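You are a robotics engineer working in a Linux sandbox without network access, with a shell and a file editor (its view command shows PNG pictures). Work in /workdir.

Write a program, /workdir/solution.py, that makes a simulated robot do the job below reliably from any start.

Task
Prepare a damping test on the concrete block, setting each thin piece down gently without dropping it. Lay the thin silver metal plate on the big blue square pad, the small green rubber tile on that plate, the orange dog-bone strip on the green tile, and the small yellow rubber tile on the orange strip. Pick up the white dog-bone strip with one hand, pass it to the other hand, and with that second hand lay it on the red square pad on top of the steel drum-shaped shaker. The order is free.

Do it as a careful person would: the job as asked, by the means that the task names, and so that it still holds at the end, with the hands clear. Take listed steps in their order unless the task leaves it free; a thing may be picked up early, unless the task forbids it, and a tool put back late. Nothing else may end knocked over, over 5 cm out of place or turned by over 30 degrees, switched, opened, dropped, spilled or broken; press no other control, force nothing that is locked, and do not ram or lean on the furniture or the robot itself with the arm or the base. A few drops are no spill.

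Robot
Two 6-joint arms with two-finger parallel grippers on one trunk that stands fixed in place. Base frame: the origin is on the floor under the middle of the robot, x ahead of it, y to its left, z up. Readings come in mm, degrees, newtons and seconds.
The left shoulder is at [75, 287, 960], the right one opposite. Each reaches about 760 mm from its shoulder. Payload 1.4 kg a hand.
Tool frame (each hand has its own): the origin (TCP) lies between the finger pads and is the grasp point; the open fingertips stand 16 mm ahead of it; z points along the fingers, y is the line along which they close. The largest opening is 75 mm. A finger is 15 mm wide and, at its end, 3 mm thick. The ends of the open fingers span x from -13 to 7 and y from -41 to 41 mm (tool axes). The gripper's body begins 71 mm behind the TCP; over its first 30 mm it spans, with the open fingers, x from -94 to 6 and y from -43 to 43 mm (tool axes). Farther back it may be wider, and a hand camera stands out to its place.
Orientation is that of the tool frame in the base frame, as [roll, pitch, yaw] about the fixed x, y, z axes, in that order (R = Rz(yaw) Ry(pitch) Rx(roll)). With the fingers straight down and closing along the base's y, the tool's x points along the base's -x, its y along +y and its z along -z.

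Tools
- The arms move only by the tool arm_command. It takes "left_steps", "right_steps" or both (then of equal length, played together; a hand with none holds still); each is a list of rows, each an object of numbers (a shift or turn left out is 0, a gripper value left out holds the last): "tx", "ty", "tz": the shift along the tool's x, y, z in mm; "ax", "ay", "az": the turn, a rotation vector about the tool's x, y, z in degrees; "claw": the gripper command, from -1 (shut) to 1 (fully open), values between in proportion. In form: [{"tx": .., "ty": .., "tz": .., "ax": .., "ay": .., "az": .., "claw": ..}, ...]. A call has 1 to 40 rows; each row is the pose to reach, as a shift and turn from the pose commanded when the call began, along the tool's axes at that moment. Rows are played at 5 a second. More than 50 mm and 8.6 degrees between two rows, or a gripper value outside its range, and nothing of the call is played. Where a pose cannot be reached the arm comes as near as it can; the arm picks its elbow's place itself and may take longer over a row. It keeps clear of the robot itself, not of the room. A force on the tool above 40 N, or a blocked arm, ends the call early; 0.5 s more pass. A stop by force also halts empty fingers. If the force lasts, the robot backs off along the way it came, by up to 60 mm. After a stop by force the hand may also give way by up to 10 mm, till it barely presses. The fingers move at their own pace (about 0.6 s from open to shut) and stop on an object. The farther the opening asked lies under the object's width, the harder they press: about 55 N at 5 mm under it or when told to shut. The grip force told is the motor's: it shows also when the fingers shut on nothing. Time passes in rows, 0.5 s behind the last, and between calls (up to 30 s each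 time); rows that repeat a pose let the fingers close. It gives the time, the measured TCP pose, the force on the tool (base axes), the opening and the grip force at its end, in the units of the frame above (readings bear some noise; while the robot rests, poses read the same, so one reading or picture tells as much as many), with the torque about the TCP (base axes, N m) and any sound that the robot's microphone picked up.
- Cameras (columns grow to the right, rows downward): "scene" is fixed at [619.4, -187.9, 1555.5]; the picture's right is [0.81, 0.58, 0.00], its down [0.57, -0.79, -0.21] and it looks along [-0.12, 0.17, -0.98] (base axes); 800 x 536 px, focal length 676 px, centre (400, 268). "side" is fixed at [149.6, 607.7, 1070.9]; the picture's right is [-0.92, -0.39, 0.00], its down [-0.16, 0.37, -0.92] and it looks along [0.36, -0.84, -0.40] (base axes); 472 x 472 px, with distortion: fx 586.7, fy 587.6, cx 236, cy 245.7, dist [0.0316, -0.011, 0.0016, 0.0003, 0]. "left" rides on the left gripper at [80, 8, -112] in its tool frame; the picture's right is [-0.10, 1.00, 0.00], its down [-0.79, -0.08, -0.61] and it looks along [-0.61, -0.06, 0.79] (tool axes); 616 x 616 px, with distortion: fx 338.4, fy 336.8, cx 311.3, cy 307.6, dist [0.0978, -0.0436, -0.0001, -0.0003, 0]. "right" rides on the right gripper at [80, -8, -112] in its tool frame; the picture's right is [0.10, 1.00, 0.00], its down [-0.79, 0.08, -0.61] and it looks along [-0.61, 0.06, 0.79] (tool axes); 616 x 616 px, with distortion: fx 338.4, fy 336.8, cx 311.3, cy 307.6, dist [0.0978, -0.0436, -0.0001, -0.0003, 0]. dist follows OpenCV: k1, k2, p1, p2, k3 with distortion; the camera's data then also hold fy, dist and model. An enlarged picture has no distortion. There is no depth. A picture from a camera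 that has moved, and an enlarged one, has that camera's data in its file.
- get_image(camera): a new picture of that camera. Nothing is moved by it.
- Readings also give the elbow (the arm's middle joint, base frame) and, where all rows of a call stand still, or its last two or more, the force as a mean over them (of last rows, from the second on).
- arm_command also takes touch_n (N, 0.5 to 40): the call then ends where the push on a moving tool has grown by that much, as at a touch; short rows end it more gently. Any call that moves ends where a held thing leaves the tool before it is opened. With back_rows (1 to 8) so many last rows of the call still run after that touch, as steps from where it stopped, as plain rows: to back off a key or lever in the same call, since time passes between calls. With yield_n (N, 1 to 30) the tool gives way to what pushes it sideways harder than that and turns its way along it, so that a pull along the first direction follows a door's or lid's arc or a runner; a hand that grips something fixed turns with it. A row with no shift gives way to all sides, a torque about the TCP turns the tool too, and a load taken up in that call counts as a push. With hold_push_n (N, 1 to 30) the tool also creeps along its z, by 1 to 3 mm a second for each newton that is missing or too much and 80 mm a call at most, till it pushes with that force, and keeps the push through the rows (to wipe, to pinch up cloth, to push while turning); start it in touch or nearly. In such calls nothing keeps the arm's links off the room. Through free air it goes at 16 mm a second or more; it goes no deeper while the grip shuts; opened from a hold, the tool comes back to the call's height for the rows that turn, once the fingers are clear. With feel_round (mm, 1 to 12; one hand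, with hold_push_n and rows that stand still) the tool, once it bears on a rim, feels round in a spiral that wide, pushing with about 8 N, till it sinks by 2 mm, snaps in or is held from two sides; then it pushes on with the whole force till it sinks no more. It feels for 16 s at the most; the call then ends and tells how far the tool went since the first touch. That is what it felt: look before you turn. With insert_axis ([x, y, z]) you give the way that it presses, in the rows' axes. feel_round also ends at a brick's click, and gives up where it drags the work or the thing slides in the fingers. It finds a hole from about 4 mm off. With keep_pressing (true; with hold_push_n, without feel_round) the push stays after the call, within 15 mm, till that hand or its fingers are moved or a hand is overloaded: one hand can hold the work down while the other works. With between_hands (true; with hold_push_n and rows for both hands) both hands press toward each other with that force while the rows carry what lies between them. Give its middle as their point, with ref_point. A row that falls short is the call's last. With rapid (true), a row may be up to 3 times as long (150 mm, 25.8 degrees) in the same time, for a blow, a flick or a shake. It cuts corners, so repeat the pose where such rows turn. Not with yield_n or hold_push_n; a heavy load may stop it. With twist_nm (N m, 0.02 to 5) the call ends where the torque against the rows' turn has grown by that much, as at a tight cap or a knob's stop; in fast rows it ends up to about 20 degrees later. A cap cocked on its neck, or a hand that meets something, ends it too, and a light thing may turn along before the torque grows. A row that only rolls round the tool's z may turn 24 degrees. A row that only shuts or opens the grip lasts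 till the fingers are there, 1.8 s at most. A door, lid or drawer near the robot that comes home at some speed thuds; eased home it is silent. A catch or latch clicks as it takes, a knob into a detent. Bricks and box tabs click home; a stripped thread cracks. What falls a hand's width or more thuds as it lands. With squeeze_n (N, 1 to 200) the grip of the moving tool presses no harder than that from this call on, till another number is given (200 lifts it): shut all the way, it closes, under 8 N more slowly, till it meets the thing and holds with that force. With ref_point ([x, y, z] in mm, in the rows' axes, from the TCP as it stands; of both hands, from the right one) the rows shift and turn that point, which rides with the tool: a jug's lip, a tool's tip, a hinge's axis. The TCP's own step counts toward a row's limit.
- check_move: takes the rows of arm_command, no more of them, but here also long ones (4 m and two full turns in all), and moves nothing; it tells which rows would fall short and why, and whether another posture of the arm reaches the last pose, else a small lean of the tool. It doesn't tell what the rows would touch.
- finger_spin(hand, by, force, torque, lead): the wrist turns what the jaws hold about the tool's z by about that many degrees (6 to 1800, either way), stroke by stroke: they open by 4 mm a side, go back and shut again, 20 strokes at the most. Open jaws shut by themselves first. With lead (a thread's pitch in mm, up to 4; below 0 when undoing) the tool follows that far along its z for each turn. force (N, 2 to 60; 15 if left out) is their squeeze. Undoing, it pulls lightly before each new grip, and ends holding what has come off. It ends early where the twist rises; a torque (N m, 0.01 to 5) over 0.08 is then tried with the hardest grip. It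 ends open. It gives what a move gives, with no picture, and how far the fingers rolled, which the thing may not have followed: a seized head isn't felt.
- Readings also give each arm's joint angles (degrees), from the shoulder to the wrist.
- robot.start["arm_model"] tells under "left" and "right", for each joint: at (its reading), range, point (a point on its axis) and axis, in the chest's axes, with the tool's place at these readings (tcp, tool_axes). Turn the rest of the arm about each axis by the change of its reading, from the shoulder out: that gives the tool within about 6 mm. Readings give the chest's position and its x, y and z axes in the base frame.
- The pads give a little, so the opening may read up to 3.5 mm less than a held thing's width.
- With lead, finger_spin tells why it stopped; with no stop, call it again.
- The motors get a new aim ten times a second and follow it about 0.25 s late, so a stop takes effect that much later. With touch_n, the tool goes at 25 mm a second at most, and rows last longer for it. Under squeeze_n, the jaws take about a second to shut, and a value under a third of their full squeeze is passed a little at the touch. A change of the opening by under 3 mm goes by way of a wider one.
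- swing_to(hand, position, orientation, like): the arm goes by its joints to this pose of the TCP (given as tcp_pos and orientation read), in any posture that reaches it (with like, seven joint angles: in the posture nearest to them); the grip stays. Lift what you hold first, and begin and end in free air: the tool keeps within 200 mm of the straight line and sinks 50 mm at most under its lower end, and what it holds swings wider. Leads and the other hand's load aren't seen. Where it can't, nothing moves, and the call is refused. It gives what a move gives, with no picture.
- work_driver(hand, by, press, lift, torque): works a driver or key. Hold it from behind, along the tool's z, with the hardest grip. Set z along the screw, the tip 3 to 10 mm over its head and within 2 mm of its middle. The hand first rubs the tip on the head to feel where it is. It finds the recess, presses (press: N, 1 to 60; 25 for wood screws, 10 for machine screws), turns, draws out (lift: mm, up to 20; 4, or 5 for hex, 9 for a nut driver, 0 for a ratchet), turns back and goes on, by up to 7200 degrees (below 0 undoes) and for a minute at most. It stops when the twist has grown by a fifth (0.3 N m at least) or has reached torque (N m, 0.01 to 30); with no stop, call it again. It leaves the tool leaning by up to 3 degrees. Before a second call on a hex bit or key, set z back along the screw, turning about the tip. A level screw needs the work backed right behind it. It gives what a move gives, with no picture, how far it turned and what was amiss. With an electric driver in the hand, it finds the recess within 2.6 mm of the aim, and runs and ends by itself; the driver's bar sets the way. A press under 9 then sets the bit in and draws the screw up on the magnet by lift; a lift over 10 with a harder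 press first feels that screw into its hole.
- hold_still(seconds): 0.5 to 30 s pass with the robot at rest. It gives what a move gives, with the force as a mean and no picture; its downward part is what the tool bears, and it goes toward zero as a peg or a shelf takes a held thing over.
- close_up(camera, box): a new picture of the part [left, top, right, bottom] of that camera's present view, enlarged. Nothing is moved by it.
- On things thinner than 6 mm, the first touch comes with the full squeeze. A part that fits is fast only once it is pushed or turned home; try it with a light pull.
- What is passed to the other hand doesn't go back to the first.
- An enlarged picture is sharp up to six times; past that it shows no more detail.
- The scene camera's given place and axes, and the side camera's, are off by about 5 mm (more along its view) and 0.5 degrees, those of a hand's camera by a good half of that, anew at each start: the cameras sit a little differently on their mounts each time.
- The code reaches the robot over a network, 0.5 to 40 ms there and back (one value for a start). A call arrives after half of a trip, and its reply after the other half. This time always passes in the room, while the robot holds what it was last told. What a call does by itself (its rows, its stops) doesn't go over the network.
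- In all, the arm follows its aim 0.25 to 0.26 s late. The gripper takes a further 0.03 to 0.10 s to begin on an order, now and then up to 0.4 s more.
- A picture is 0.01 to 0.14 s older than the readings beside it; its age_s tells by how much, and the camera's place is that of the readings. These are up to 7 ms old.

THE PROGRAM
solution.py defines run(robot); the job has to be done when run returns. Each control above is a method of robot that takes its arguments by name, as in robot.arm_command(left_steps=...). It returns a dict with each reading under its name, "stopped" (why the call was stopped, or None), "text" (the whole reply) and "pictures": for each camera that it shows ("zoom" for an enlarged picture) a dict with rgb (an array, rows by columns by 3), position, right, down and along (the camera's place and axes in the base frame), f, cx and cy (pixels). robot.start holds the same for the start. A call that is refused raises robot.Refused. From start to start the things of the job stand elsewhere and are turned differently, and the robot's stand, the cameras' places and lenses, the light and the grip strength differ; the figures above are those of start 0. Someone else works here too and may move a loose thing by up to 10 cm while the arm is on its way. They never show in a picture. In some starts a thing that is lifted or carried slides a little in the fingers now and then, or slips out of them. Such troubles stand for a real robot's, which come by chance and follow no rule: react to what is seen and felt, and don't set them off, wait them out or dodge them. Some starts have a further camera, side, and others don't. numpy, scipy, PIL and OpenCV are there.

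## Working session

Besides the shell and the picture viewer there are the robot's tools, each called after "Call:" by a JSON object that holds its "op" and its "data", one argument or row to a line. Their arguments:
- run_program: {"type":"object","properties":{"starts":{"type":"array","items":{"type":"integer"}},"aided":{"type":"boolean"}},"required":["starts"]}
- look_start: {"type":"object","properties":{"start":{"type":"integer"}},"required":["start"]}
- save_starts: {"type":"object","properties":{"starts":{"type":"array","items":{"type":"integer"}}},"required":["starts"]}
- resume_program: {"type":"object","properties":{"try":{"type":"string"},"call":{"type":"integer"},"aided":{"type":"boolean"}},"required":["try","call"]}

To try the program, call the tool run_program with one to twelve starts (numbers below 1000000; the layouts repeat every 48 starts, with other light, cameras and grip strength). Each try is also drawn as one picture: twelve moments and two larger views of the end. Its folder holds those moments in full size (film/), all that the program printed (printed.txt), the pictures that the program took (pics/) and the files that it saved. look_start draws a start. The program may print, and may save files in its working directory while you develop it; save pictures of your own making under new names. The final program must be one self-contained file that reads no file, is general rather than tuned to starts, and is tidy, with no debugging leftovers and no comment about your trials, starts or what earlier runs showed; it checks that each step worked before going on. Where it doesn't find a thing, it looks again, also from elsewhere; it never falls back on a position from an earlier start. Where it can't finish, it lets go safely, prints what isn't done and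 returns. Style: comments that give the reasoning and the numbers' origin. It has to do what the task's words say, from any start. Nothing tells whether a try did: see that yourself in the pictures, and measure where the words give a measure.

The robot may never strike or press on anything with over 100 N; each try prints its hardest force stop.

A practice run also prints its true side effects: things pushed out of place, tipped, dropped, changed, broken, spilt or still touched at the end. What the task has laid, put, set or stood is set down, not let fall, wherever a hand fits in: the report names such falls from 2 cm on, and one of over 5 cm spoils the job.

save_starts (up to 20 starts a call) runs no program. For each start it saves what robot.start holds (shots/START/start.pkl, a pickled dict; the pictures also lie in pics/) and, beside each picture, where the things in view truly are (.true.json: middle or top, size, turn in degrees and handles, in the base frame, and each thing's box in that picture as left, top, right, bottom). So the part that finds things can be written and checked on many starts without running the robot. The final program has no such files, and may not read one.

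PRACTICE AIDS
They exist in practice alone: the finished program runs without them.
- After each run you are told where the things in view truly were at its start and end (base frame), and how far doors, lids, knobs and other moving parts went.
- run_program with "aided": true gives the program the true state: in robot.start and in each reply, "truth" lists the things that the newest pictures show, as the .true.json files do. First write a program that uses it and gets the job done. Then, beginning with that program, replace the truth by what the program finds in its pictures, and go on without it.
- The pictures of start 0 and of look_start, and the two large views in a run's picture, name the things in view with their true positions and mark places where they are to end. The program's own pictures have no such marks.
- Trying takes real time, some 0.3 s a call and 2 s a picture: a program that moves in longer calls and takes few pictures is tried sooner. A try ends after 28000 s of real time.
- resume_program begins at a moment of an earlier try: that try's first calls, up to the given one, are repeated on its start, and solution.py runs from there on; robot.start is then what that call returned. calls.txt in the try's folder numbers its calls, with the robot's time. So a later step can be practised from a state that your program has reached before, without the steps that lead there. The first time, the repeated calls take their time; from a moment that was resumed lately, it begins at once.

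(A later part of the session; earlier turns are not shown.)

```bash
cd /workdir; cat src/p3_vision.py
```

```text
# ----------------------------------------------------------------------------
# Pictures
# ----------------------------------------------------------------------------
# Hue (degrees, concrete at the origin of the chroma plane) and its spread over lamps and cameras.
HUES = {"red": (24, 13), "orange": (58, 15), "board": (63, 13), "yellow": (91, 11), "green": (172, 35), "blue": (252, 25)}
ROUNDING = {"red": 2.0, "blue": 2.0, "green": 1.6, "yellow": 1.6, "board": 2.0}  # radius of the edges
LABEL = (25.0, 10.4)  # on the plate
BOARD_SIZE = (270, 345, 22)
# A finger's outline as its hand's camera sees it (tool axes, y from the gripping face): up the outer
# side, over the tip and down the inner side.
FINGER_SILHOUETTE = np.array([(6.6, 11.7, -22), (5.5, 7.8, -10.4), (6.1, 2.6, 16), (5.5, 0.1, 16), (-5.5, 0.1, 16), (-25.7, 0.1, -8)])


def ramp(x, low, high):
    return np.clip((x - low) / (high - low), 0, 1)


def chroma(rgb):
    r, g, b = np.moveaxis(rgb + 8, -1, 0)
    mean = (r + g + b) / 3
    return (r - g) / mean, ((r + g) / 2 - b) / mean, mean


def likeness(name, rgb):
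    """How well colours suit a thing, from 0 to 1."""
    a, b, mean = chroma(rgb)
    saturation = np.hypot(a, b)
    if name not in HUES:
        return ramp(saturation, 0.35, 0.22)
    hue, spread = HUES[name]
    off = np.abs(wrap(np.degrees(np.arctan2(b, a)) - hue))
    like = ramp(off, 1.7 * spread, spread) * ramp(saturation, 0.13, 0.27)
    return like + (np.maximum(like, 0.45) - like) * ramp(mean, 30, 18)  # deep shade could be any colour


def colour_gains(picture):
    """Gains that take out a camera's colour cast; most of a wide picture is grey floor and concrete."""
    rgb = np.asarray(picture["rgb"], np.float32)[::4, ::4].reshape(-1, 3)
    a, b, mean = chroma(rgb)
    lit = (mean > np.percentile(mean, 45)) & (mean < max(225, np.percentile(mean, 70)))
    cast = rgb[lit & (np.hypot(a - np.median(a[lit]), b - np.median(b[lit])) < 0.15)].mean(0)
    cast *= (1.015, 1, 0.975)  # concrete is a little warmer than that mixture
    return cast.mean() / cast


class View:
    """A picture with its lens. The camera frame has x to the right, y down and z along the view."""

    def __init__(self, picture, gains):
        self.rgb = np.asarray(picture["rgb"], np.float32) * gains
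        self.size = np.array(self.rgb.shape[1::-1])
        axes = np.array([picture[k] for k in ("right", "down", "along")], float).T
        self.camera = pose(picture["position"], Rotation.from_matrix(axes).as_matrix())
        self.f = np.array([picture["f"], picture.get("fy") or picture["f"]])
        self.centre = np.array([picture["cx"], picture["cy"]]) - 0.5
        self.dist = np.zeros(5) if picture.get("dist") is None else np.array(picture["dist"], float)

    def pixels(self, points):
        q = (points - self.camera[:3, 3]) @ self.camera[:3, :3]
        depth = np.maximum(q[..., 2], 1e-3)
        x, y = q[..., 0] / depth, q[..., 1] / depth
        r = np.minimum(x * x + y * y, 2.0)
        k1, k2, p1, p2, k3 = self.dist
        g = 1 + r * (k1 + r * (k2 + r * k3))
        return np.stack([x * g + 2 * p1 * x * y + p2 * (r + 2 * x * x),
                         y * g + p1 * (r + 2 * y * y) + 2 * p2 * x * y], -1) * self.f + self.centre

    def colours(self, points):
        """Colours at a two-dimensional array of points."""
        uv = np.clip(self.pixels(points), -5, 2000).astype(np.float32)
        return cv2.remap(self.rgb, uv[..., 0], uv[..., 1], cv2.INTER_LINEAR, borderMode=cv2.BORDER_REPLICATE)

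    def shows(self, points, hulls=()):
        """Which points (n, 3) lie in the picture with none of the convex hulls in front of them."""
        uv = self.pixels(points)
        seen = ((uv > 3) & (uv < self.size - 4)).all(-1)
        eye = self.camera[:3, 3]
        rays = np.ascontiguousarray((points - eye).T, np.float32)
        for planes in hulls:
            start = (planes[:, :3] @ eye + planes[:, 3]).astype(np.float32)
            front = start > 0
            if front.any():
                # A ray is stopped if it has passed all planes that face the eye before it leaves by another.
                rate = (planes[:, :3].astype(np.float32) / -(start[:, None] + np.float32(1e-6))) @ rays
                entry = rate[front].min(0)
                seen &= (entry < 1) | (entry < rate[~front].max(0, initial=0))
        return seen

    def pixel_size(self, points):
        return ((points - self.camera[:3, 3]) @ self.camera[:3, 2]) / self.f[0]


def hull(points):
    return np.unique(ConvexHull(points).equations.round(5), axis=0)


def solid_hull(solid, grow=0.0):
    half = solid.half + grow
    if len(half) == 2:
        normals = np.vstack([turn(2, np.arange(0, 360, 22.5))[:, :3, 0], [(0, 0, 1), (0, 0, -1)]])
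        reach = np.r_[np.full(16, half[0]), half[1], half[1]]
    else:
        normals, reach = np.vstack([np.eye(3), -np.eye(3)]), np.r_[half, half]
    normals = normals @ solid.place[:3, :3].T
    return np.c_[normals, -reach - normals @ solid.place[:3, 3]]


def hand_hulls(tool, opening):
    """Fingers and palm, 1.5 mm oversize."""
    x, z = FINGER_OUTLINE.T
    thick = 3 + (16 - z) * 24 / 73
    hulls = [hull(apply(tool, np.vstack([np.c_[x, s * (opening / 2 + y), z] for y in (0 * thick, thick)])))
             for s in (-1, 1)]
    return [h - (0, 0, 0, 1.5) for h in hulls] + [solid_hull(box((-100, 12), (-58, 58), (-125, -66)).moved(tool))]


def arm_hulls(F, opening):
    """A whole arm, given by its frames, as seen by another camera; 6 mm oversize."""
    rays = np.array([(x, y, z) for x in (-1, 0, 1) for y in (-1, 0, 1) for z in (-1, 0, 1) if x or y or z], float)
    rays /= norm(rays, axis=1)[:, None]
    parts = list(zip(F, LINKS)) + [(F[4], PALM[-13:-9]), (F[4], PALM[-9:-1])]
    return [h - (0, 0, 0, 4) for h in hand_hulls(F[4], opening)] + \
        [hull(apply(M, (s[:, None, :3] + (s[:, None, 3:] + 6) * rays).reshape(-1, 3))) for M, s in parts]


def outline(name):
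    """Corners of a thing seen from above, anticlockwise, and its height."""
    x, y, z = BOARD_SIZE if name == "board" else SIZE[name]
    x, y = x / 2, y / 2
    half = [(x, -y), (x, y)]
    if name in STRIPS:
        half += [(TAB_FROM, y), (NECK_TO, NECK_WIDTH / 2), (-NECK_TO, NECK_WIDTH / 2), (-TAB_FROM, y)]
    return np.vstack([half, -np.array(half)]), z


def piece_hulls(name, M, grow=0.0):
    if name not in STRIPS:
        x, y, z = np.array(BOARD_SIZE if name == "board" else SIZE[name]) / 2
        return [solid_hull(Solid(M @ pose((0, 0, z)), (x, y, z)), grow)]
    corners, height = outline(name)
    parts = corners[corners[:, 0] > 0], corners[corners[:, 0] < 0], corners[np.abs(corners[:, 0]) < TAB_FROM] * (1.2, 1)
    return [hull(apply(M, [(x, y, z) for x, y in part for z in (0, height)])) - (0, 0, 0, grow) for part in parts]


def visible_edges(name, eye, spacing):
    """Points on the edges that stand out from this eye, in the thing's frame: the points, the way
    along each edge and the way out of the thing square to the line of sight."""
    corners, height = outline(name)
    radius = ROUNDING.get(name, 0.0)
    corners = corners - radius * np.sign(corners)
    low, high, up = radius, height - radius, np.array([0, 0, 1.0])
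    ends = np.roll(corners, -1, 0)
    sides = np.c_[(ends - corners) @ ((0, -1), (1, 0)) / norm(ends - corners, axis=1)[:, None], np.zeros(len(ends))]
    facing = (sides[:, :2] * (eye[:2] - corners)).sum(1) > 0
    top, bottom = eye[2] > high, eye[2] < low
    lines = []
    for i, (a, b) in enumerate(zip(corners, ends)):
        # White and silver have no colour to tell their flanks by, so their top edges count all round.
        if top != facing[i] or top and name in ("white", "plate"):
            lines.append(((*a, high), (*b, high), sides[i] - up if top and facing[i] else sides[i] + up))
        if bottom != facing[i] and not (top and name == "white"):
            lines.append(((*a, low), (*b, low), sides[i] - up))
        if facing[i] != facing[i - 1] and np.cross(sides[i - 1], sides[i])[2] > 0 and name != "white":
            lines.append(((*a, low), (*a, high), sides[i] + sides[i - 1]))
    if name == "plate" and top:
        label = np.c_[np.sign(corners) * LABEL / 2, np.full(4, high)]
        lines += [(label[i], label[(i + 1) % 4], sides[i]) for i in range(4)]
    points, along, out = sample_lines(lines, eye, spacing)
    return points + radius * out, along, out


def sample_lines(lines, eye, spacing):
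    points, along, out = [np.zeros((0, 3))], [np.zeros((0, 3))], [np.zeros((0, 3))]
    for a, b, outward in lines:
        a, b = np.array(a, float), np.array(b, float)
        n = int(norm(b - a) / spacing + 0.3)
        P = a + (b - a) * ((np.arange(n) + 0.7) / (n + 0.4))[:, None]
        T = np.broadcast_to((b - a) / norm(b - a), P.shape)
        W = np.cross(P - eye, T)
        keep = norm(W, axis=1) > 0.15 * norm(P - eye, axis=1)  # edges seen end-on tell nothing
        W = W / norm(W, axis=1)[:, None] * np.sign(W @ outward)[:, None]
        points.append(P[keep]), along.append(T[keep]), out.append(W[keep])
    return np.vstack(points), np.vstack(along), np.vstack(out)


def find_edges(view, name, points, along, out, reach):
    """For each point, how far out (mm) the thing's edge lies in the picture, and how clear it is (0 to 1)."""
    pixel = view.pixel_size(points)[:, None]
    step = np.maximum(0.6 * pixel, reach / 22)
    n = int(np.ceil((reach / step).max()))
    t = np.arange(-n - 6, n + 7) * step
    line = points[:, None] + t[..., None] * out[:, None]
    rgb = sum(view.colours(line + k * np.maximum(pixel, 0.4)[..., None] * along[:, None]) for k in (-1, 0, 1)) / 3
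    rgb = cv2.GaussianBlur(rgb, (5, 1), 0.9)
    brightness = rgb.mean(-1)
    slope = norm(rgb[:, 2:] - rgb[:, :-2], axis=-1) / (brightness[:, 1:-1] + 60)
    slope, t = slope[:, 4:-4], t[:, 5:-5]

    def either_side(values):
        return values[:, :-10] / 2 + values[:, 2:-8] / 2, values[:, 10:] / 2 + values[:, 8:-2] / 2

    inside, outside = either_side(likeness(name, rgb))
    inner, outer = either_side(np.log(brightness + 15))
    if name in HUES:
        fitting = np.clip(inside - outside, 0, 1)
    elif name == "white":
        fitting = inside * ramp(inner - outer, 0.02, 0.15)
    elif name == "finger":
        fitting = ramp(outer - inner, 0.1, 0.5) * ramp(inner, 4.9, 4.6)
    else:
        fitting = inside
    clear = fitting * slope ** 2 / (slope ** 2 + 0.05 ** 2)
    merit = clear * slope ** 0.3 * np.exp(-0.5 * (t / reach) ** 2) * (np.abs(t) <= reach + step)
    merit[:, 1:-1] *= (slope[:, 1:-1] >= slope[:, :-2]) & (slope[:, 1:-1] >= slope[:, 2:])
    rows, i = np.arange(len(points)), 1 + merit[:, 1:-1].argmax(1)
    before, peak, after = (slope[rows, i + k] for k in (-1, 0, 1))
    between = np.clip((after - before) / (2 * (2 * peak - before - after) + 1e-9), -0.5, 0.5)
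    return t[rows, i] + between * step[:, 0], clear[rows, i] * (merit[rows, i] > 0)


def spread(*sigmas):
    """Covariance of a pose that may be off by so much along and about its own axes (mm, degrees)."""
    return np.diag((np.array(sigmas, float) + 1e-3) ** 2)


def motion_rows(M, points, out):
    """How far points move along `out` for each unit of a small shift and turn of the frame M."""
    R = M[:3, :3]
    return np.c_[out @ R, np.radians(np.cross(points - M[:3, 3], out) @ R)]


def seen_from(covariance, M):
    """The covariance of a frame, told for another frame that is fixed at M in it."""
    A = np.vstack([motion_rows(np.eye(4), M[:3, 3], M[:3, :3].T), np.c_[np.zeros((3, 3)), M[:3, :3].T]])
    return A @ covariance @ A.T


class Item:
    """A thing in a fit: its pose, the covariance of that, and whether it rides with the camera.
    The fit leaves the share of its edges that are in sight, the share of those that were found, and
    the covariance that remains as seen from the camera."""

    def __init__(self, name, M, covariance, held=False):
        self.name, self.pose, self.covariance, self.held = name, M, covariance, held
        self.seen, self.support, self.quality = 0.0, 0.0, 0.0

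    def hulls(self):
        return piece_hulls(self.name, self.pose, -0.8)

    def model(self, eye, spacing):
        return visible_edges(self.name, eye, max(spacing, 12.0 if self.name == "board" else 2.5))

    def edges(self, view, hulls):
        P, T, W = self.model(apply(inv(self.pose), view.camera[:3, 3]), 3 * float(view.pixel_size(self.pose[:3, 3])))
        P, T, W = apply(self.pose, P), T @ self.pose[:3, :3].T, W @ self.pose[:3, :3].T
        seen = view.shows(P, hulls)
        if self.name in STRIPS:
            seen &= view.shows(P + 0.3 * W, piece_hulls(self.name, self.pose, -0.3))
        self.seen = seen.mean() if len(P) else 0.0
        return P[seen], T[seen], W[seen]


class Fingers(Item):
    """The open fingers as their own camera sees them; they tell how that camera sits on its mount."""

    def __init__(self, tool, opening):
        super().__init__("finger", tool, spread(5, 5, 5, 0.2, 0.2, 0.2), True)
        self.opening = opening

    def hulls(self):
        return []

    def model(self, eye, spacing):
        parts = []
        for s in (-1, 1):
            corners = (FINGER_SILHOUETTE + (0, self.opening / 2, 0)) * (1, s, 1)
            outward = ((0, s, 0), (0, s, 0), (1, 0, 1), (0, -s, 0), (0, -s, 0))
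            parts += [sample_lines([line], eye, min(1.5, norm(line[1] - line[0]) / 4))
                      for line in zip(corners, corners[1:], outward)]
        return [np.vstack(arrays) for arrays in zip(*parts)]


def fit(view, items, covariance, fixed=(), riding=(), reaches=(6, 4, 2.5, 1.5, 1), expected=None):
    """Moves the camera and the items until their edges lie on those in the picture, seeking them within
    ever smaller reaches (mm). `covariance` is that of the camera about its expected pose; the new one is
    returned. `fixed` are hulls that hide things, and `riding` are such hulls in camera axes."""
    expected = view.camera if expected is None else expected
    first = [inv(view.camera) @ item.pose if item.held else item.pose for item in items]
    x = np.r_[untwist(inv(expected) @ view.camera), np.zeros(6 * len(items))]
    information = prior = block_diag(inv(covariance), *[inv(item.covariance) for item in items])
    for reach in reaches:
        hulls = list(fixed) + [h @ inv(view.camera) for h in riding]
        own = [item.hulls() for item in items]
        J, offsets, clear, noise, owner = [], [], [], [], []
        for k, item in enumerate(items):
            P, T, W = item.edges(view, hulls + [h for j, hs in enumerate(own) if j != k for h in hs])
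            item.support = 0.0
            if len(P) >= 5:
                pixel = view.pixel_size(P)
                t, c = find_edges(view, item.name, P, T, W, max(reach, 1.5 * np.median(pixel)))
                rows = np.zeros((len(P), len(x)))
                rows[:, 6 * k + 6:6 * k + 12] = motion_rows(item.pose, P, W)
                rows[:, :6] = 0 if item.held else -motion_rows(view.camera, P, W)
                J.append(rows), offsets.append(t), clear.append(c), owner.append(np.full(len(P), k))
                noise.append(np.hypot(0.5 * pixel, 0.6 if item.name == "board" else 0.25))
        if not J:
            break
        J, offsets, clear, noise, owner = np.vstack(J), *map(np.concatenate, (offsets, clear, noise, owner))
        dx = np.zeros(len(x))
        for scale in (1, 0.6, 0.35, 0.25, 0.25):
            width = np.maximum(scale * reach, 1.3 * noise)
            # Neighbouring points share their errors, so only every fourth counts as a measurement.
            weight = clear / (1 + ((offsets - J @ dx) / width) ** 2) ** 2 / np.maximum(noise, 0.15 * reach) ** 2 / 4
            information = prior + J.T @ (J * weight[:, None])
            dx = np.linalg.solve(information, J.T @ (weight * offsets) - prior @ x)
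        x += dx
        view.camera = expected @ twist(x[:6])
        found = ramp(clear, 0.1, 0.5) * (np.abs(offsets - J @ dx) < 2.2 * noise)
        for k, item in enumerate(items):
            item.pose = (view.camera @ first[k] if item.held else first[k]) @ twist(x[6 * k + 6:6 * k + 12])
            item.support = float(found[owner == k].mean()) if (owner == k).any() else 0.0
    for k, item in enumerate(items):
        item.covariance = inv(information[6 * k + 6:6 * k + 12, 6 * k + 6:6 * k + 12])
    return inv(information)[:6, :6]


def align(view, covariance, known, found):
    """Moves the camera so that the points found (by name) come to lie before the known ones, each within
    about 3 mm. One that is more than 3.5 sigma off is left out: that piece may have been moved."""
    names, eye, rows, offsets = list(found), view.camera[:3, 3], [], []
    for name in names:
        across = np.linalg.svd((found[name] - eye)[None])[2][1:]
        rows.append(-motion_rows(view.camera, known[name], across))
        offsets.append(across @ (found[name] - known[name]))
    best = 12 * len(names), np.zeros(6)
    for count in range(1, len(names) + 1):
        for some in itertools.combinations(range(len(names)), count):
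            J, r = np.vstack([rows[i] for i in some]), np.concatenate([offsets[i] for i in some])
            weighed = np.linalg.solve(J @ covariance @ J.T + 3 ** 2 * np.eye(len(r)), r)
            cost = r @ weighed + 12 * (len(names) - count)
            if cost < best[0]:
                best = cost, covariance @ J.T @ weighed
    view.camera = view.camera @ twist(best[1])


# ----------------------------------------------------------------------------
# Searching a level plane for a piece
# ----------------------------------------------------------------------------
CELL = 1.5  # mm per cell of the top views that are searched


def stencil(corners, size):
    """Filled outline (mm about the middle) on a square of cells."""
    mask = np.zeros((size, size), np.uint8)
    cv2.fillPoly(mask, [np.round((corners / CELL + size // 2) * 16).astype(np.int32)], 255, cv2.LINE_AA, 4)
    return mask.astype(np.float32) / 255


def unit_sum(kernel):
    return kernel / (np.abs(kernel).sum() + 1e-9)


def orientation_field(image, floor):
    """Edge directions as doubled angles in two channels, so that the sign of an edge does not count."""
    x, y = cv2.Sobel(image, cv2.CV_32F, 1, 0), cv2.Sobel(image, cv2.CV_32F, 0, 1)
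    return np.stack([x * x - y * y, 2 * x * y]) / (x * x + y * y + floor ** 2)


def search(view, name, middle, reach, yaws, hulls, allowed=None, count=3):
    """Likely (score, pose), best first, of a piece lying at the height of `middle` and within `reach` of it."""
    corners, height = outline(name)
    size = 2 * int((norm(corners[0]) + 22) / CELL) + 1
    ticks = np.arange(-int(reach / CELL) - size // 2, int(reach / CELL) + size // 2 + 1) * CELL
    grid = np.stack([*np.meshgrid(ticks, ticks), np.full((len(ticks),) * 2, height)], -1) + middle
    seen = view.shows(grid[::3, ::3].reshape(-1, 3) + (0, 0, 1), hulls).reshape(grid[::3, ::3].shape[:2])
    seen = cv2.resize(seen.astype(np.float32), grid.shape[:2], interpolation=cv2.INTER_LINEAR)
    if not seen.any():
        return []
    rgb = view.colours(grid)
    like = likeness(name, rgb) * ramp(rgb.max(-1), 15, 30)
    bright = cv2.GaussianBlur(np.log(rgb.mean(-1) + 15), (0, 0), 0.7)
    if name == "white":
        # White is at least a quarter brighter than the concrete, and narrower than 32 mm.
        like *= ramp(cv2.morphologyEx(bright, cv2.MORPH_TOPHAT, np.ones((21, 21), np.uint8)), 0.06, 0.2)
    layers = [(like - 0.35) * seen]
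    if name == "plate":
        # The plate mirrors anything, so it is known by its edges, its label and the dark text on that.
        text = ramp(cv2.morphologyEx(bright, cv2.MORPH_BLACKHAT, np.ones((5, 5), np.uint8)), 0.04, 0.22)
        layers = [text * like * seen] + [cv2.GaussianBlur(f * seen, (0, 0), 0.9) for f in orientation_field(bright, 0.1)]
    # The flanks that face the camera show as if the underside lay shifted towards it.
    sight = view.camera[:3, 3] - middle
    shift = np.clip(sight[:2] * height / max(sight[2], 30), -18, 18) * (name in HUES)
    padded = [fft.next_fast_len(len(ticks), True)] * 2
    spectra = [fft.rfft2(layer.astype(np.float32), padded) for layer in layers]
    best, best_yaw = np.full(seen.shape, -9, np.float32), np.zeros(seen.shape, np.float32)
    for yaw in yaws:
        R = turn(2, yaw)[:2, :2].T
        inside = np.max([stencil(corners @ R + k * shift, size) for k in (0, 0.5, 1)], 0)
        ring = cv2.dilate(inside, np.ones((7, 7), np.uint8)) - inside
        kernels = [unit_sum(inside) - unit_sum(ring)]
        if name == "plate":
            label = stencil(np.sign(corners) * LABEL / 2 @ R, size)
            rims = [orientation_field(shape, 2.0) for shape in (inside, label)]
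            rims = [rim / np.hypot(*rim).sum() for rim in rims]
            kernels = [0.7 * (unit_sum(label) - unit_sum(inside - label)), *(0.8 * rims[0] + 0.2 * rims[1])]
        product = sum(a * fft.rfft2(k.astype(np.float32), padded).conj() for a, k in zip(spectra, kernels))
        score = np.roll(fft.irfft2(product, padded), size // 2, (0, 1))[:len(ticks), :len(ticks)]
        best_yaw[score > best], best = yaw, np.maximum(score, best)
    best[np.abs(grid[..., :2] - middle[:2]).max(-1) > reach] = -9
    if allowed is not None:
        best[best > 0.2] *= allowed(grid[best > 0.2] - (0, 0, height))
    found = []
    for _ in range(count):
        i, j = np.unravel_index(best.argmax(), best.shape)
        if best[i, j] < max([0.2] + [0.6 * s for s, _ in found]):
            break
        found.append((float(best[i, j]), flat(*grid[i, j, :2], middle[2], best_yaw[i, j])))
        best[max(i - 12, 0):i + 13, max(j - 12, 0):j + 13] = -9
    return found


def symmetry(name):
    return 90 if SIZE[name][0] == SIZE[name][1] else 180


def recognise(view, name, middle, reach, hulls, yaws=None, allowed=None, solids=()):
    """The best find of a search that its edges bear out and that lies in none of the solids, as an Item, or None."""
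    yaws = np.arange(0, symmetry(name), 7.5) if yaws is None else yaws
    finds = []
    for score, M in search(view, name, np.asarray(middle, float), reach, yaws, hulls, allowed):
        item, trial = Item(name, M, spread(6, 6, 0, 0, 0, 8)), copy.copy(view)
        # The camera may rise and lean a little about the piece, as its pose is not yet known for sure.
        leeway = seen_from(spread(0, 0, 5, 2, 2, 0), inv(M) @ view.camera)
        fit(trial, [item], leeway, hulls, reaches=(5, 3, 1.5, 1))
        item.quality = score * item.support
        room = all(s.distance(piece_spheres(name, item.pose)[:, :3]).min() > -3 for s in solids)
        if room and item.support > 0.6 and item.quality > (0.38 if name == "plate" else 0.25):
            finds.append(item)
    return max(finds, key=lambda item: item.quality, default=None)


def find_bench(view, hulls):
    """Poses of the bench and the red pad from a view from above, or None. The pad marks the shaker's axis;
    the wooden board and the black side plates give the heading. The robot faces the bench's front."""
    red = recognise(view, "red", (600, 0, TABLE_TOP), 600, hulls, np.arange(0, 90, 10))
    if red is None:
        return None
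    x, y = (a.ravel() for a in np.meshgrid(np.arange(-165, 166, 6.0), np.arange(-201, 202, 6.0)))
    around = np.c_[x, y, np.full(len(x), BOARD_TOP + 0.5)][(np.abs(x) > 110) | (np.abs(y) > 133)]
    plates = np.array([(x, y, 876) for x in range(-104, 105, 4) for y in (-124.5, 124.5)], float)
    rig, scores = [solid_hull(s) for s in SHAKER + NEIGHBOURS], {}
    for yaw in np.arange(-80, 80, 2.0):
        bench, local = flat(*red.pose[:2, 3], 0, yaw), copy.copy(view)
        local.camera = inv(bench) @ view.camera
        P = around[local.shows(around, rig + [h @ bench for h in hulls])]
        if len(P) > 20:
            expected = ~local.shows(P + 0.05 * (P - local.camera[:3, 3]), [solid_hull(BOARD)])
            wood = likeness("board", local.colours(P[None])[0])
            dark = ramp(local.colours(plates[None])[0].mean(-1), 110, 70) * local.shows(plates)
            scores[yaw] = np.minimum(wood, expected).sum() / (np.maximum(wood, expected).sum() + 1) + 0.5 * dark.mean()
    yaw = max(scores, key=scores.get, default=None)
    return (flat(*red.pose[:2, 3], 0, yaw), red.pose) if scores and scores[yaw] > 0.5 else None
```

```bash
cd /workdir; cat src/p5_arm.py src/p6_watch.py
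```

```text
# ----------------------------------------------------------------------------
# An arm: where it truly is, and how to bring it to a pose despite friction
# ----------------------------------------------------------------------------
class Trouble(Exception):
    """A step did not work out; the job looks again and goes on from what it sees."""


ROW_KEYS = ("tx", "ty", "tz", "ax", "ay", "az")
# Degrees that each joint stays behind its aim through friction; refined as the arm moves.
LAG = np.array([0.22, 0.72, 0.3, 0.45, 0.35, 0.28])
# The readings' error is taken as an offset of each joint (degrees; together the 2 to 6 degrees
# at the hand) and a shift of the whole arm (mm), which also takes up the scene camera's error.
ERROR_SPREAD = (1.0, 1.0, 1.2, 2.3, 2.0, 2.0, 10, 10, 4)


class Arm(Chain):
    def __init__(self, robot, side):
        super().__init__(side)
        self.robot, self.as_read = robot, Chain(side)
        self.read(robot.start)
        self.aim = self.q.copy()
        self.lag = np.array([-LAG, LAG])
        self.claw = 1.0
        self.doubt = spread(*ERROR_SPREAD)
        self.mount = inv(self.reading) @ View(robot.start["pictures"][side], 1).camera
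        self.mount_errors = []
        # The held piece, the width it is gripped by, its pose in tool axes and the covariance of that.
        self.load, self.width, self.hold, self.hold_doubt = None, None, None, None
        self.dropped = None

    def read(self, reply):
        R = Rotation.from_euler("xyz", reply[self.side + "_orientation"], degrees=True).as_matrix()
        self.reading = pose(reply[self.side + "_tcp_pos"], R)
        self.q = self.as_read.inverse(self.reading)
        self.opening = reply[self.side + "_grip_width"]

    def tool(self):
        return self.forward(self.q)

    def tip(self):
        return apply(self.tool(), TIP)

    def joints_for(self, tools):
        return np.clip(self.inverse(tools), np.maximum(Q_MIN, (-180, -180, STRAIGHT + 4, -180, -180, -180)), Q_MAX)

    def holds(self, width):
        """The pads give by up to 3.5 mm."""
        return width - 4.5 < self.opening < width + 2.5

    def load_spheres(self):
        return piece_spheres(self.load, self.hold) if self.load else None

    def body(self):
        return self.spheres(self.q, self.opening, self.load_spheres())

    def hulls(self):
        return arm_hulls(self.frames(self.q), self.opening)

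    # What the hand's camera tells about the arm

    def mount_error(self):
        return np.median(self.mount_errors, 0) if self.mount_errors else np.zeros(3)

    def camera(self, change=0.0):
        return Chain(self.side, self.error + change).forward(self.q) @ pose(-self.mount_error()) @ self.mount

    def place_camera(self, view):
        """Takes the newest reading from a picture, checks the mount by the fingers in it and puts its camera right."""
        self.reading = view.camera @ inv(self.mount)
        self.q = self.as_read.inverse(self.reading)
        if not self.load and len(self.mount_errors) < 7 and self.opening > 20:
            fingers, view.camera = Fingers(pose(self.mount_error()), self.opening), self.mount
            fit(view, [fingers], spread(0, 0, 0, 0, 0, 0), reaches=(8, 6, 4, 2.5, 1.5, 1, 0.7))
            if fingers.support > 0.7:
                self.mount_errors.append(fingers.pose[:3, 3])
        view.camera = self.camera()

    def sensitivity(self):
        return np.stack([untwist(inv(self.camera()) @ self.camera(0.01 * e)) / 0.01 for e in np.eye(9)], 1)

    def camera_covariance(self):
        J = self.sensitivity()
        return J @ self.doubt @ J.T

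    def learn(self, camera, covariance):
        """Kalman update from a fitted camera pose; the fit has already weighed it against the expected one."""
        before = self.camera_covariance()
        gain = self.doubt @ self.sensitivity().T @ inv(before)
        for _ in range(3):
            self.error = self.error + gain @ untwist(inv(self.camera()) @ camera)
        self.doubt = self.doubt - gain @ (before - covariance) @ gain.T

    # Moving

    def anchor(self):
        """Rows count from the commanded pose, which is not told; a swing to the present pose makes it known."""
        angles = Rotation.from_matrix(self.reading[:3, :3]).as_euler("xyz", degrees=True)
        self.aim = self.q
        try:
            self.read(self.robot.swing_to(hand=self.side, position=self.reading[:3, 3].tolist(), orientation=angles.tolist()))
        except self.robot.Refused:
            pass

    def play(self, aims):
        """Sends joint aims as rows, with more put in where a step would exceed 45 mm or 8 degrees."""
        aims = np.vstack([self.aim, aims])
        poses = self.as_read.forward(aims)
        steps = untwist(inv(poses[:-1]) @ poses[1:])
        parts = np.ceil(np.maximum(norm(steps[:, :3], axis=1) / 45, norm(steps[:, 3:], axis=1) / 8) + 1e-6).astype(int)
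        aims = np.vstack([np.linspace(a, b, n + 1)[1:] for a, b, n in zip(aims, aims[1:], parts)])
        for first in range(0, len(aims), 40):
            part, q, place = aims[first:first + 40], self.q, self.reading[:3, 3]
            rows = [dict(zip(ROW_KEYS, v.tolist()), claw=float(self.claw))
                    for v in untwist(inv(self.as_read.forward(self.aim)) @ self.as_read.forward(part))]
            reply = self.robot.arm_command(**{self.side + "_steps": rows})
            self.read(reply)
            # Play in the gears and sag change the error: by 0.1 degrees with any move, more with a long one.
            moved = np.abs(self.q - q)
            self.doubt = self.doubt + spread(*(np.minimum(moved / 2, 0.1) + 0.008 * moved),
                                             *[0.2 + 0.006 * norm(self.reading[:3, 3] - place)] * 3)
            self.aim = self.q.copy() if reply["stopped"] else part[-1]
            if self.load and not self.holds(self.width):
                self.dropped, self.load = self.load, None
                raise Trouble(f"the {self.dropped} piece slipped out of the {self.side} hand")
            if reply["stopped"]:
                raise Trouble(f"the {self.side} arm was stopped: {reply['stopped']}")

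    def glide(self, q, rest=True):
        """Moves through joint angles. Each joint's aim leads by its friction in the way that it is going.
        To rest, the aims are then taken back to the middle of the friction, or the joints would creep on."""
        trail = np.vstack([self.q] * 4 + [q])
        way = np.clip((q - trail[:-4]) / 0.08, -1, 1)
        aims = q + self.lag.mean(0) + way * (self.lag[1] - self.lag[0]) / 2
        self.play(np.vstack([aims, aims[-1]] + [q[-1] + self.lag.mean(0)] * rest))
        if rest:
            for j in np.flatnonzero(np.abs(q[-1] - trail[-5]) > 0.15):
                self.lag[int(way[-1, j] > 0), j] += 0.35 * np.clip(q[-1, j] - self.q[j], -0.6, 0.6)

    def follow(self, corners, pace, rest=True):
        """Along straight legs, at most `pace` mm a row (a joint's degree counts as 4 mm), easing in and out."""
        c = np.vstack([corners[0]] + [np.linspace(a, b, 25)[1:] for a, b in zip(corners, corners[1:])])
        q = self.joints_for(from_coordinates(c))
        way = np.r_[0, np.cumsum(np.maximum(path_length(c), 4 * np.abs(np.diff(q, axis=0)).max(1)) + 1e-6)]
        speed = np.ones(int(way[-1] / pace) + 4)
        speed[:2], speed[-3:] = (0.35, 0.75), speed[-3:] * (0.75, 0.45, 0.15)
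        s = way[-1] * np.cumsum(speed) / speed.sum()
        self.glide(np.stack([np.interp(s, way, angles) for angles in q.T], 1), rest)

    def straight(self, tool, pace=12.0, rest=True):
        self.follow(np.array([to_coordinates(self, M) for M in (self.tool(), tool)]), pace, rest)

    def miss(self, tool):
        """How far the fingertips are from where a pose puts them (mm, tool axes), and the turn (degrees)."""
        return untwist(inv(tool @ pose(TIP)) @ self.tool() @ pose(TIP))

    def settle(self, tool, tolerance=1.5, tries=4):
        """The joints stick and slip by about 1 mm at the hand, so a pose may take several goes."""
        for _ in range(tries):
            miss = self.miss(tool)
            if norm(miss[:3]) < tolerance and norm(miss[3:]) < 0.7 * tolerance:
                break
            self.straight(tool)

    def touch_down(self, tool, deepest=10.0):
        """Lowers the hand to a pose, and on by 2.5 mm at a time until it no longer follows. Friction hides
        a light touch in the force reading, but the arm is so soft that this presses with only 2 or 3 N."""
        self.straight(tool, 3, rest=False)
        borne = False
        for depth in np.arange(2.5, deepest + 1, 2.5):
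            before = self.tip()[2]
            step = self.joints_for(raised(tool, -depth)) - self.joints_for(raised(tool, 2.5 - depth))
            self.play([self.aim + step / 2, self.aim + step])
            borne = before - self.tip()[2] < 1.0 and self.tip()[2] > apply(tool, TIP)[2] - depth + 2.0
            if borne:
                break
        self.play([self.q + self.lag.mean(0)])
        return borne

    def grip(self, opening):
        self.claw = float(np.clip(opening / 37.5 - 1, -1, 1))
        self.play([self.aim] * 2)


# ----------------------------------------------------------------------------
# Keeping track of the pieces
# ----------------------------------------------------------------------------
PIECES = ("red", "blue", "green", "yellow", "orange", "white", "plate")  # the easiest to find come first
FIXED_CAMERA = spread(8, 8, 8, 0.7, 0.7, 0.7)  # told as 5 mm and 0.5 degrees


def lying(sigma):
    """Covariance of a piece that lies flat at a known height."""
    return spread(sigma, sigma, 0, 0, 0, sigma)


def play_in_fingers(hold, amount):
    """Covariance of a held piece. It can slide along the fingers' faces and swing between them."""
    return seen_from(spread(*amount * np.array([3, 0.4, 3, 1.2, 5, 1.2])), inv(pose(TIP)) @ hold)


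class Watch:
    """The pieces' places, kept up from pictures. Every picture also measures the arm that took it."""

    def __init__(self, robot, arms):
        self.robot, self.arms = robot, arms
        self.gains = {camera: colour_gains(picture) for camera, picture in robot.start["pictures"].items()}
        self.world = None
        self.doubt = {}      # covariance of each piece's pose
        self.last_seen = {}  # where a piece was when it went missing
        self.confirmed = set()  # the pieces that the newest picture showed

    def put(self, name, M, doubt):
        self.world, self.doubt[name] = self.world.changed(**{name: M}), doubt

    def forget(self, name, near=None):
        if near is not None or name in self.world.pieces:
            self.last_seen[name] = self.world.pieces[name][:3, 3] if near is None else near
        self.world = self.world.changed(**{name: None})

    def missing(self):
        return [n for n in PIECES if n not in self.world.pieces and all(arm.load != n for arm in self.arms.values())]

    def covered(self, name):
        """Whether another piece lies on this one."""
        top = self.world.top(name)[:3, 3]
        return any(abs(M[2, 3] - top[2]) < 1 and norm(M[:2, 3] - top[:2]) < 25 for M in self.world.pieces.values())

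    def picture(self, camera):
        return View(self.robot.get_image(camera=camera)["pictures"][camera], self.gains[camera])

    def others(self, name):
        return [h for n, M in self.world.pieces.items() if n != name for h in piece_hulls(n, M, 0.5)]

    def find(self, view, name, hulls):
        """Searches for a piece on the block, the board and the other pieces."""
        world = self.world.changed(**{name: None})
        grounds = [world.block, world.board] + [piece_solids(n, M)[0] for n, M in world.pieces.items()]
        middle, reach = self.last_seen.get(name, world.bench[:3, 3]), 150 if name in self.last_seen else 340
        finds = []
        for ground in grounds if name in self.last_seen else grounds[:2]:
            centre, span = (middle, reach) if ground is world.block else (ground.place[:3, 3], norm(ground.half[:2]))
            if norm(centre[:2] - middle[:2]) > reach + span:
                continue
            higher = [s for s in grounds + world.rig if s.top > ground.top + 1]

            def allowed(points):
                return (ground.distance(points) < 12) & (np.min([s.distance(points + (0, 0, 1)) for s in higher], 0) > 0)

            # Wood could pass for the orange strip, and its grain for the edges of the others.
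            board = [solid_hull(world.board, 2)] * (ground is world.block or name == "orange")
            finds.append(recognise(view, name, (*centre[:2], ground.top), span, hulls + self.others(name) + board,
                                   allowed=allowed, solids=higher))
        return max(filter(None, finds), key=lambda item: item.quality, default=None)

    def sight(self, view, name, hulls):
        """The share of a piece's edges that a picture should show, if it is near enough to tell."""
        item = Item(name, self.world.pieces[name], None)
        item.edges(view, hulls + self.others(name))
        return item.seen * (view.pixel_size(item.pose[:3, 3]) < 2.6)

    def steady(self, view, covariance, hulls):
        """Puts the camera roughly right by the pieces that are found near their places."""
        found = {}
        for name, M in self.world.pieces.items():
            if self.sight(view, name, hulls) > 0.35:
                reach = 30 + norm(M[:3, 3] - view.camera[:3, 3]) / 12  # what 5 degrees make at that distance
                masks = hulls + [solid_hull(self.world.board, 2)] * (name == "orange")
                item = recognise(view, name, M[:3, 3], reach, masks, yaw_of(M) + np.arange(-12, 13, 6))
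                if item:
                    found[name] = item.pose[:3, 3]
        align(view, covariance, {n: self.world.pieces[n][:3, 3] for n in found}, found)

    def update(self, view, covariance, arm=None, seeking=False):
        """Fits all that is known to a picture from an arm's camera or a fixed one. Seeking, it allows for
        a camera that is well off and for pieces that have been moved."""
        expected = view.camera
        hulls = [solid_hull(s, 1) for s in self.world.rig + TRUNK]
        hulls += [h for other in self.arms.values() if other is not arm for h in other.hulls()]
        riding = hand_hulls(inv(expected) @ arm.tool(), arm.opening) if arm else []
        in_hand = inv(expected) @ arm.tool() @ arm.hold if arm and arm.load else None

        def hiding():
            return hulls + [h @ inv(view.camera) for h in riding + ([] if in_hand is None else piece_hulls(arm.load, in_hand, 3))]

        def fitted():
            items = [Item(n, M, self.doubt[n] + lying(2 if seeking else 0.3)) for n, M in self.world.pieces.items()]
            items.append(Item("board", raised(self.world.bench, BLOCK_TOP), spread(1.5, 1.5, 0, 0, 0, 0.4)))
            if in_hand is not None:
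                doubt = arm.hold_doubt + play_in_fingers(arm.hold, 1 if seeking else 0.3)
                items.append(Item(arm.load, view.camera @ in_hand, doubt, held=True))
            left = fit(view, items, covariance, hulls, riding, (9, 7, 5, 3.5, 2.5, 1.5, 1)[0 if seeking else 2:], expected)
            self.confirmed = {item.name for item in items if item.seen > 0.15 and item.support > 0.5}
            return items, left

        if seeking:
            self.steady(view, covariance, hiding())
        items, left = fitted()
        if seeking:
            changed = False
            for item in items:
                if item.name in self.world.pieces and item.support < 0.65 and not self.covered(item.name) \
                        and self.sight(view, item.name, hiding()) > 0.35:
                    self.last_seen[item.name] = self.world.pieces[item.name][:3, 3]
                    changed |= self.refind(view, item.name, hiding(), item.support < 0.25 and item.seen > 0.6)
            for name in self.missing():
                changed |= self.refind(view, name, hiding(), False)
            if changed:
                items, left = fitted()
        if arm and self.confirmed - {arm.load}:
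            arm.learn(view.camera, left)
        for item in items:
            if item.name not in self.confirmed:
                continue
            if item.held:
                arm.hold, arm.hold_doubt = inv(arm.tool()) @ arm.camera() @ inv(view.camera) @ item.pose, item.covariance
            elif item.name == "board":
                self.world = World(raised(item.pose, -BLOCK_TOP), self.world.pieces)
            else:
                self.put(item.name, item.pose, item.covariance)
        return items

    def refind(self, view, name, hulls, gone):
        """Searches for a piece, and tells whether that changed anything. A place counts as empty only from near by."""
        item = self.find(view, name, hulls)
        if item:
            self.put(name, item.pose, lying(6))
        elif gone and view.pixel_size(self.last_seen[name]) < 1.2:
            self.forget(name)
        return bool(item or gone)

    def look(self, arm, seeking=False, view=None):
        view = view or self.picture(arm.side)
        arm.place_camera(view)
        self.update(view, arm.camera_covariance(), arm, seeking)
        return view

    def survey(self, view):
        """Finds the rig in a picture from above, and the pieces round it."""
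        found = find_bench(view, [h for arm in self.arms.values() for h in arm.hulls()])
        if found:
            self.world = World(found[0], {})
            self.put("red", found[1], lying(3))
            self.update(view, spread(1, 1, 3, 0.3, 0.3, 0.1), seeking=True)
        return bool(found)

    def centre(self):
        """What both arms are off by alike is the fixed camera's error: the world is moved by it."""
        shift = np.r_[np.mean([arm.error[6:8] for arm in self.arms.values()], 0), 0]
        self.world = World(pose(-shift) @ self.world.bench, {n: pose(-shift) @ M for n, M in self.world.pieces.items()})
        for arm in self.arms.values():
            arm.error[6:] -= shift
```

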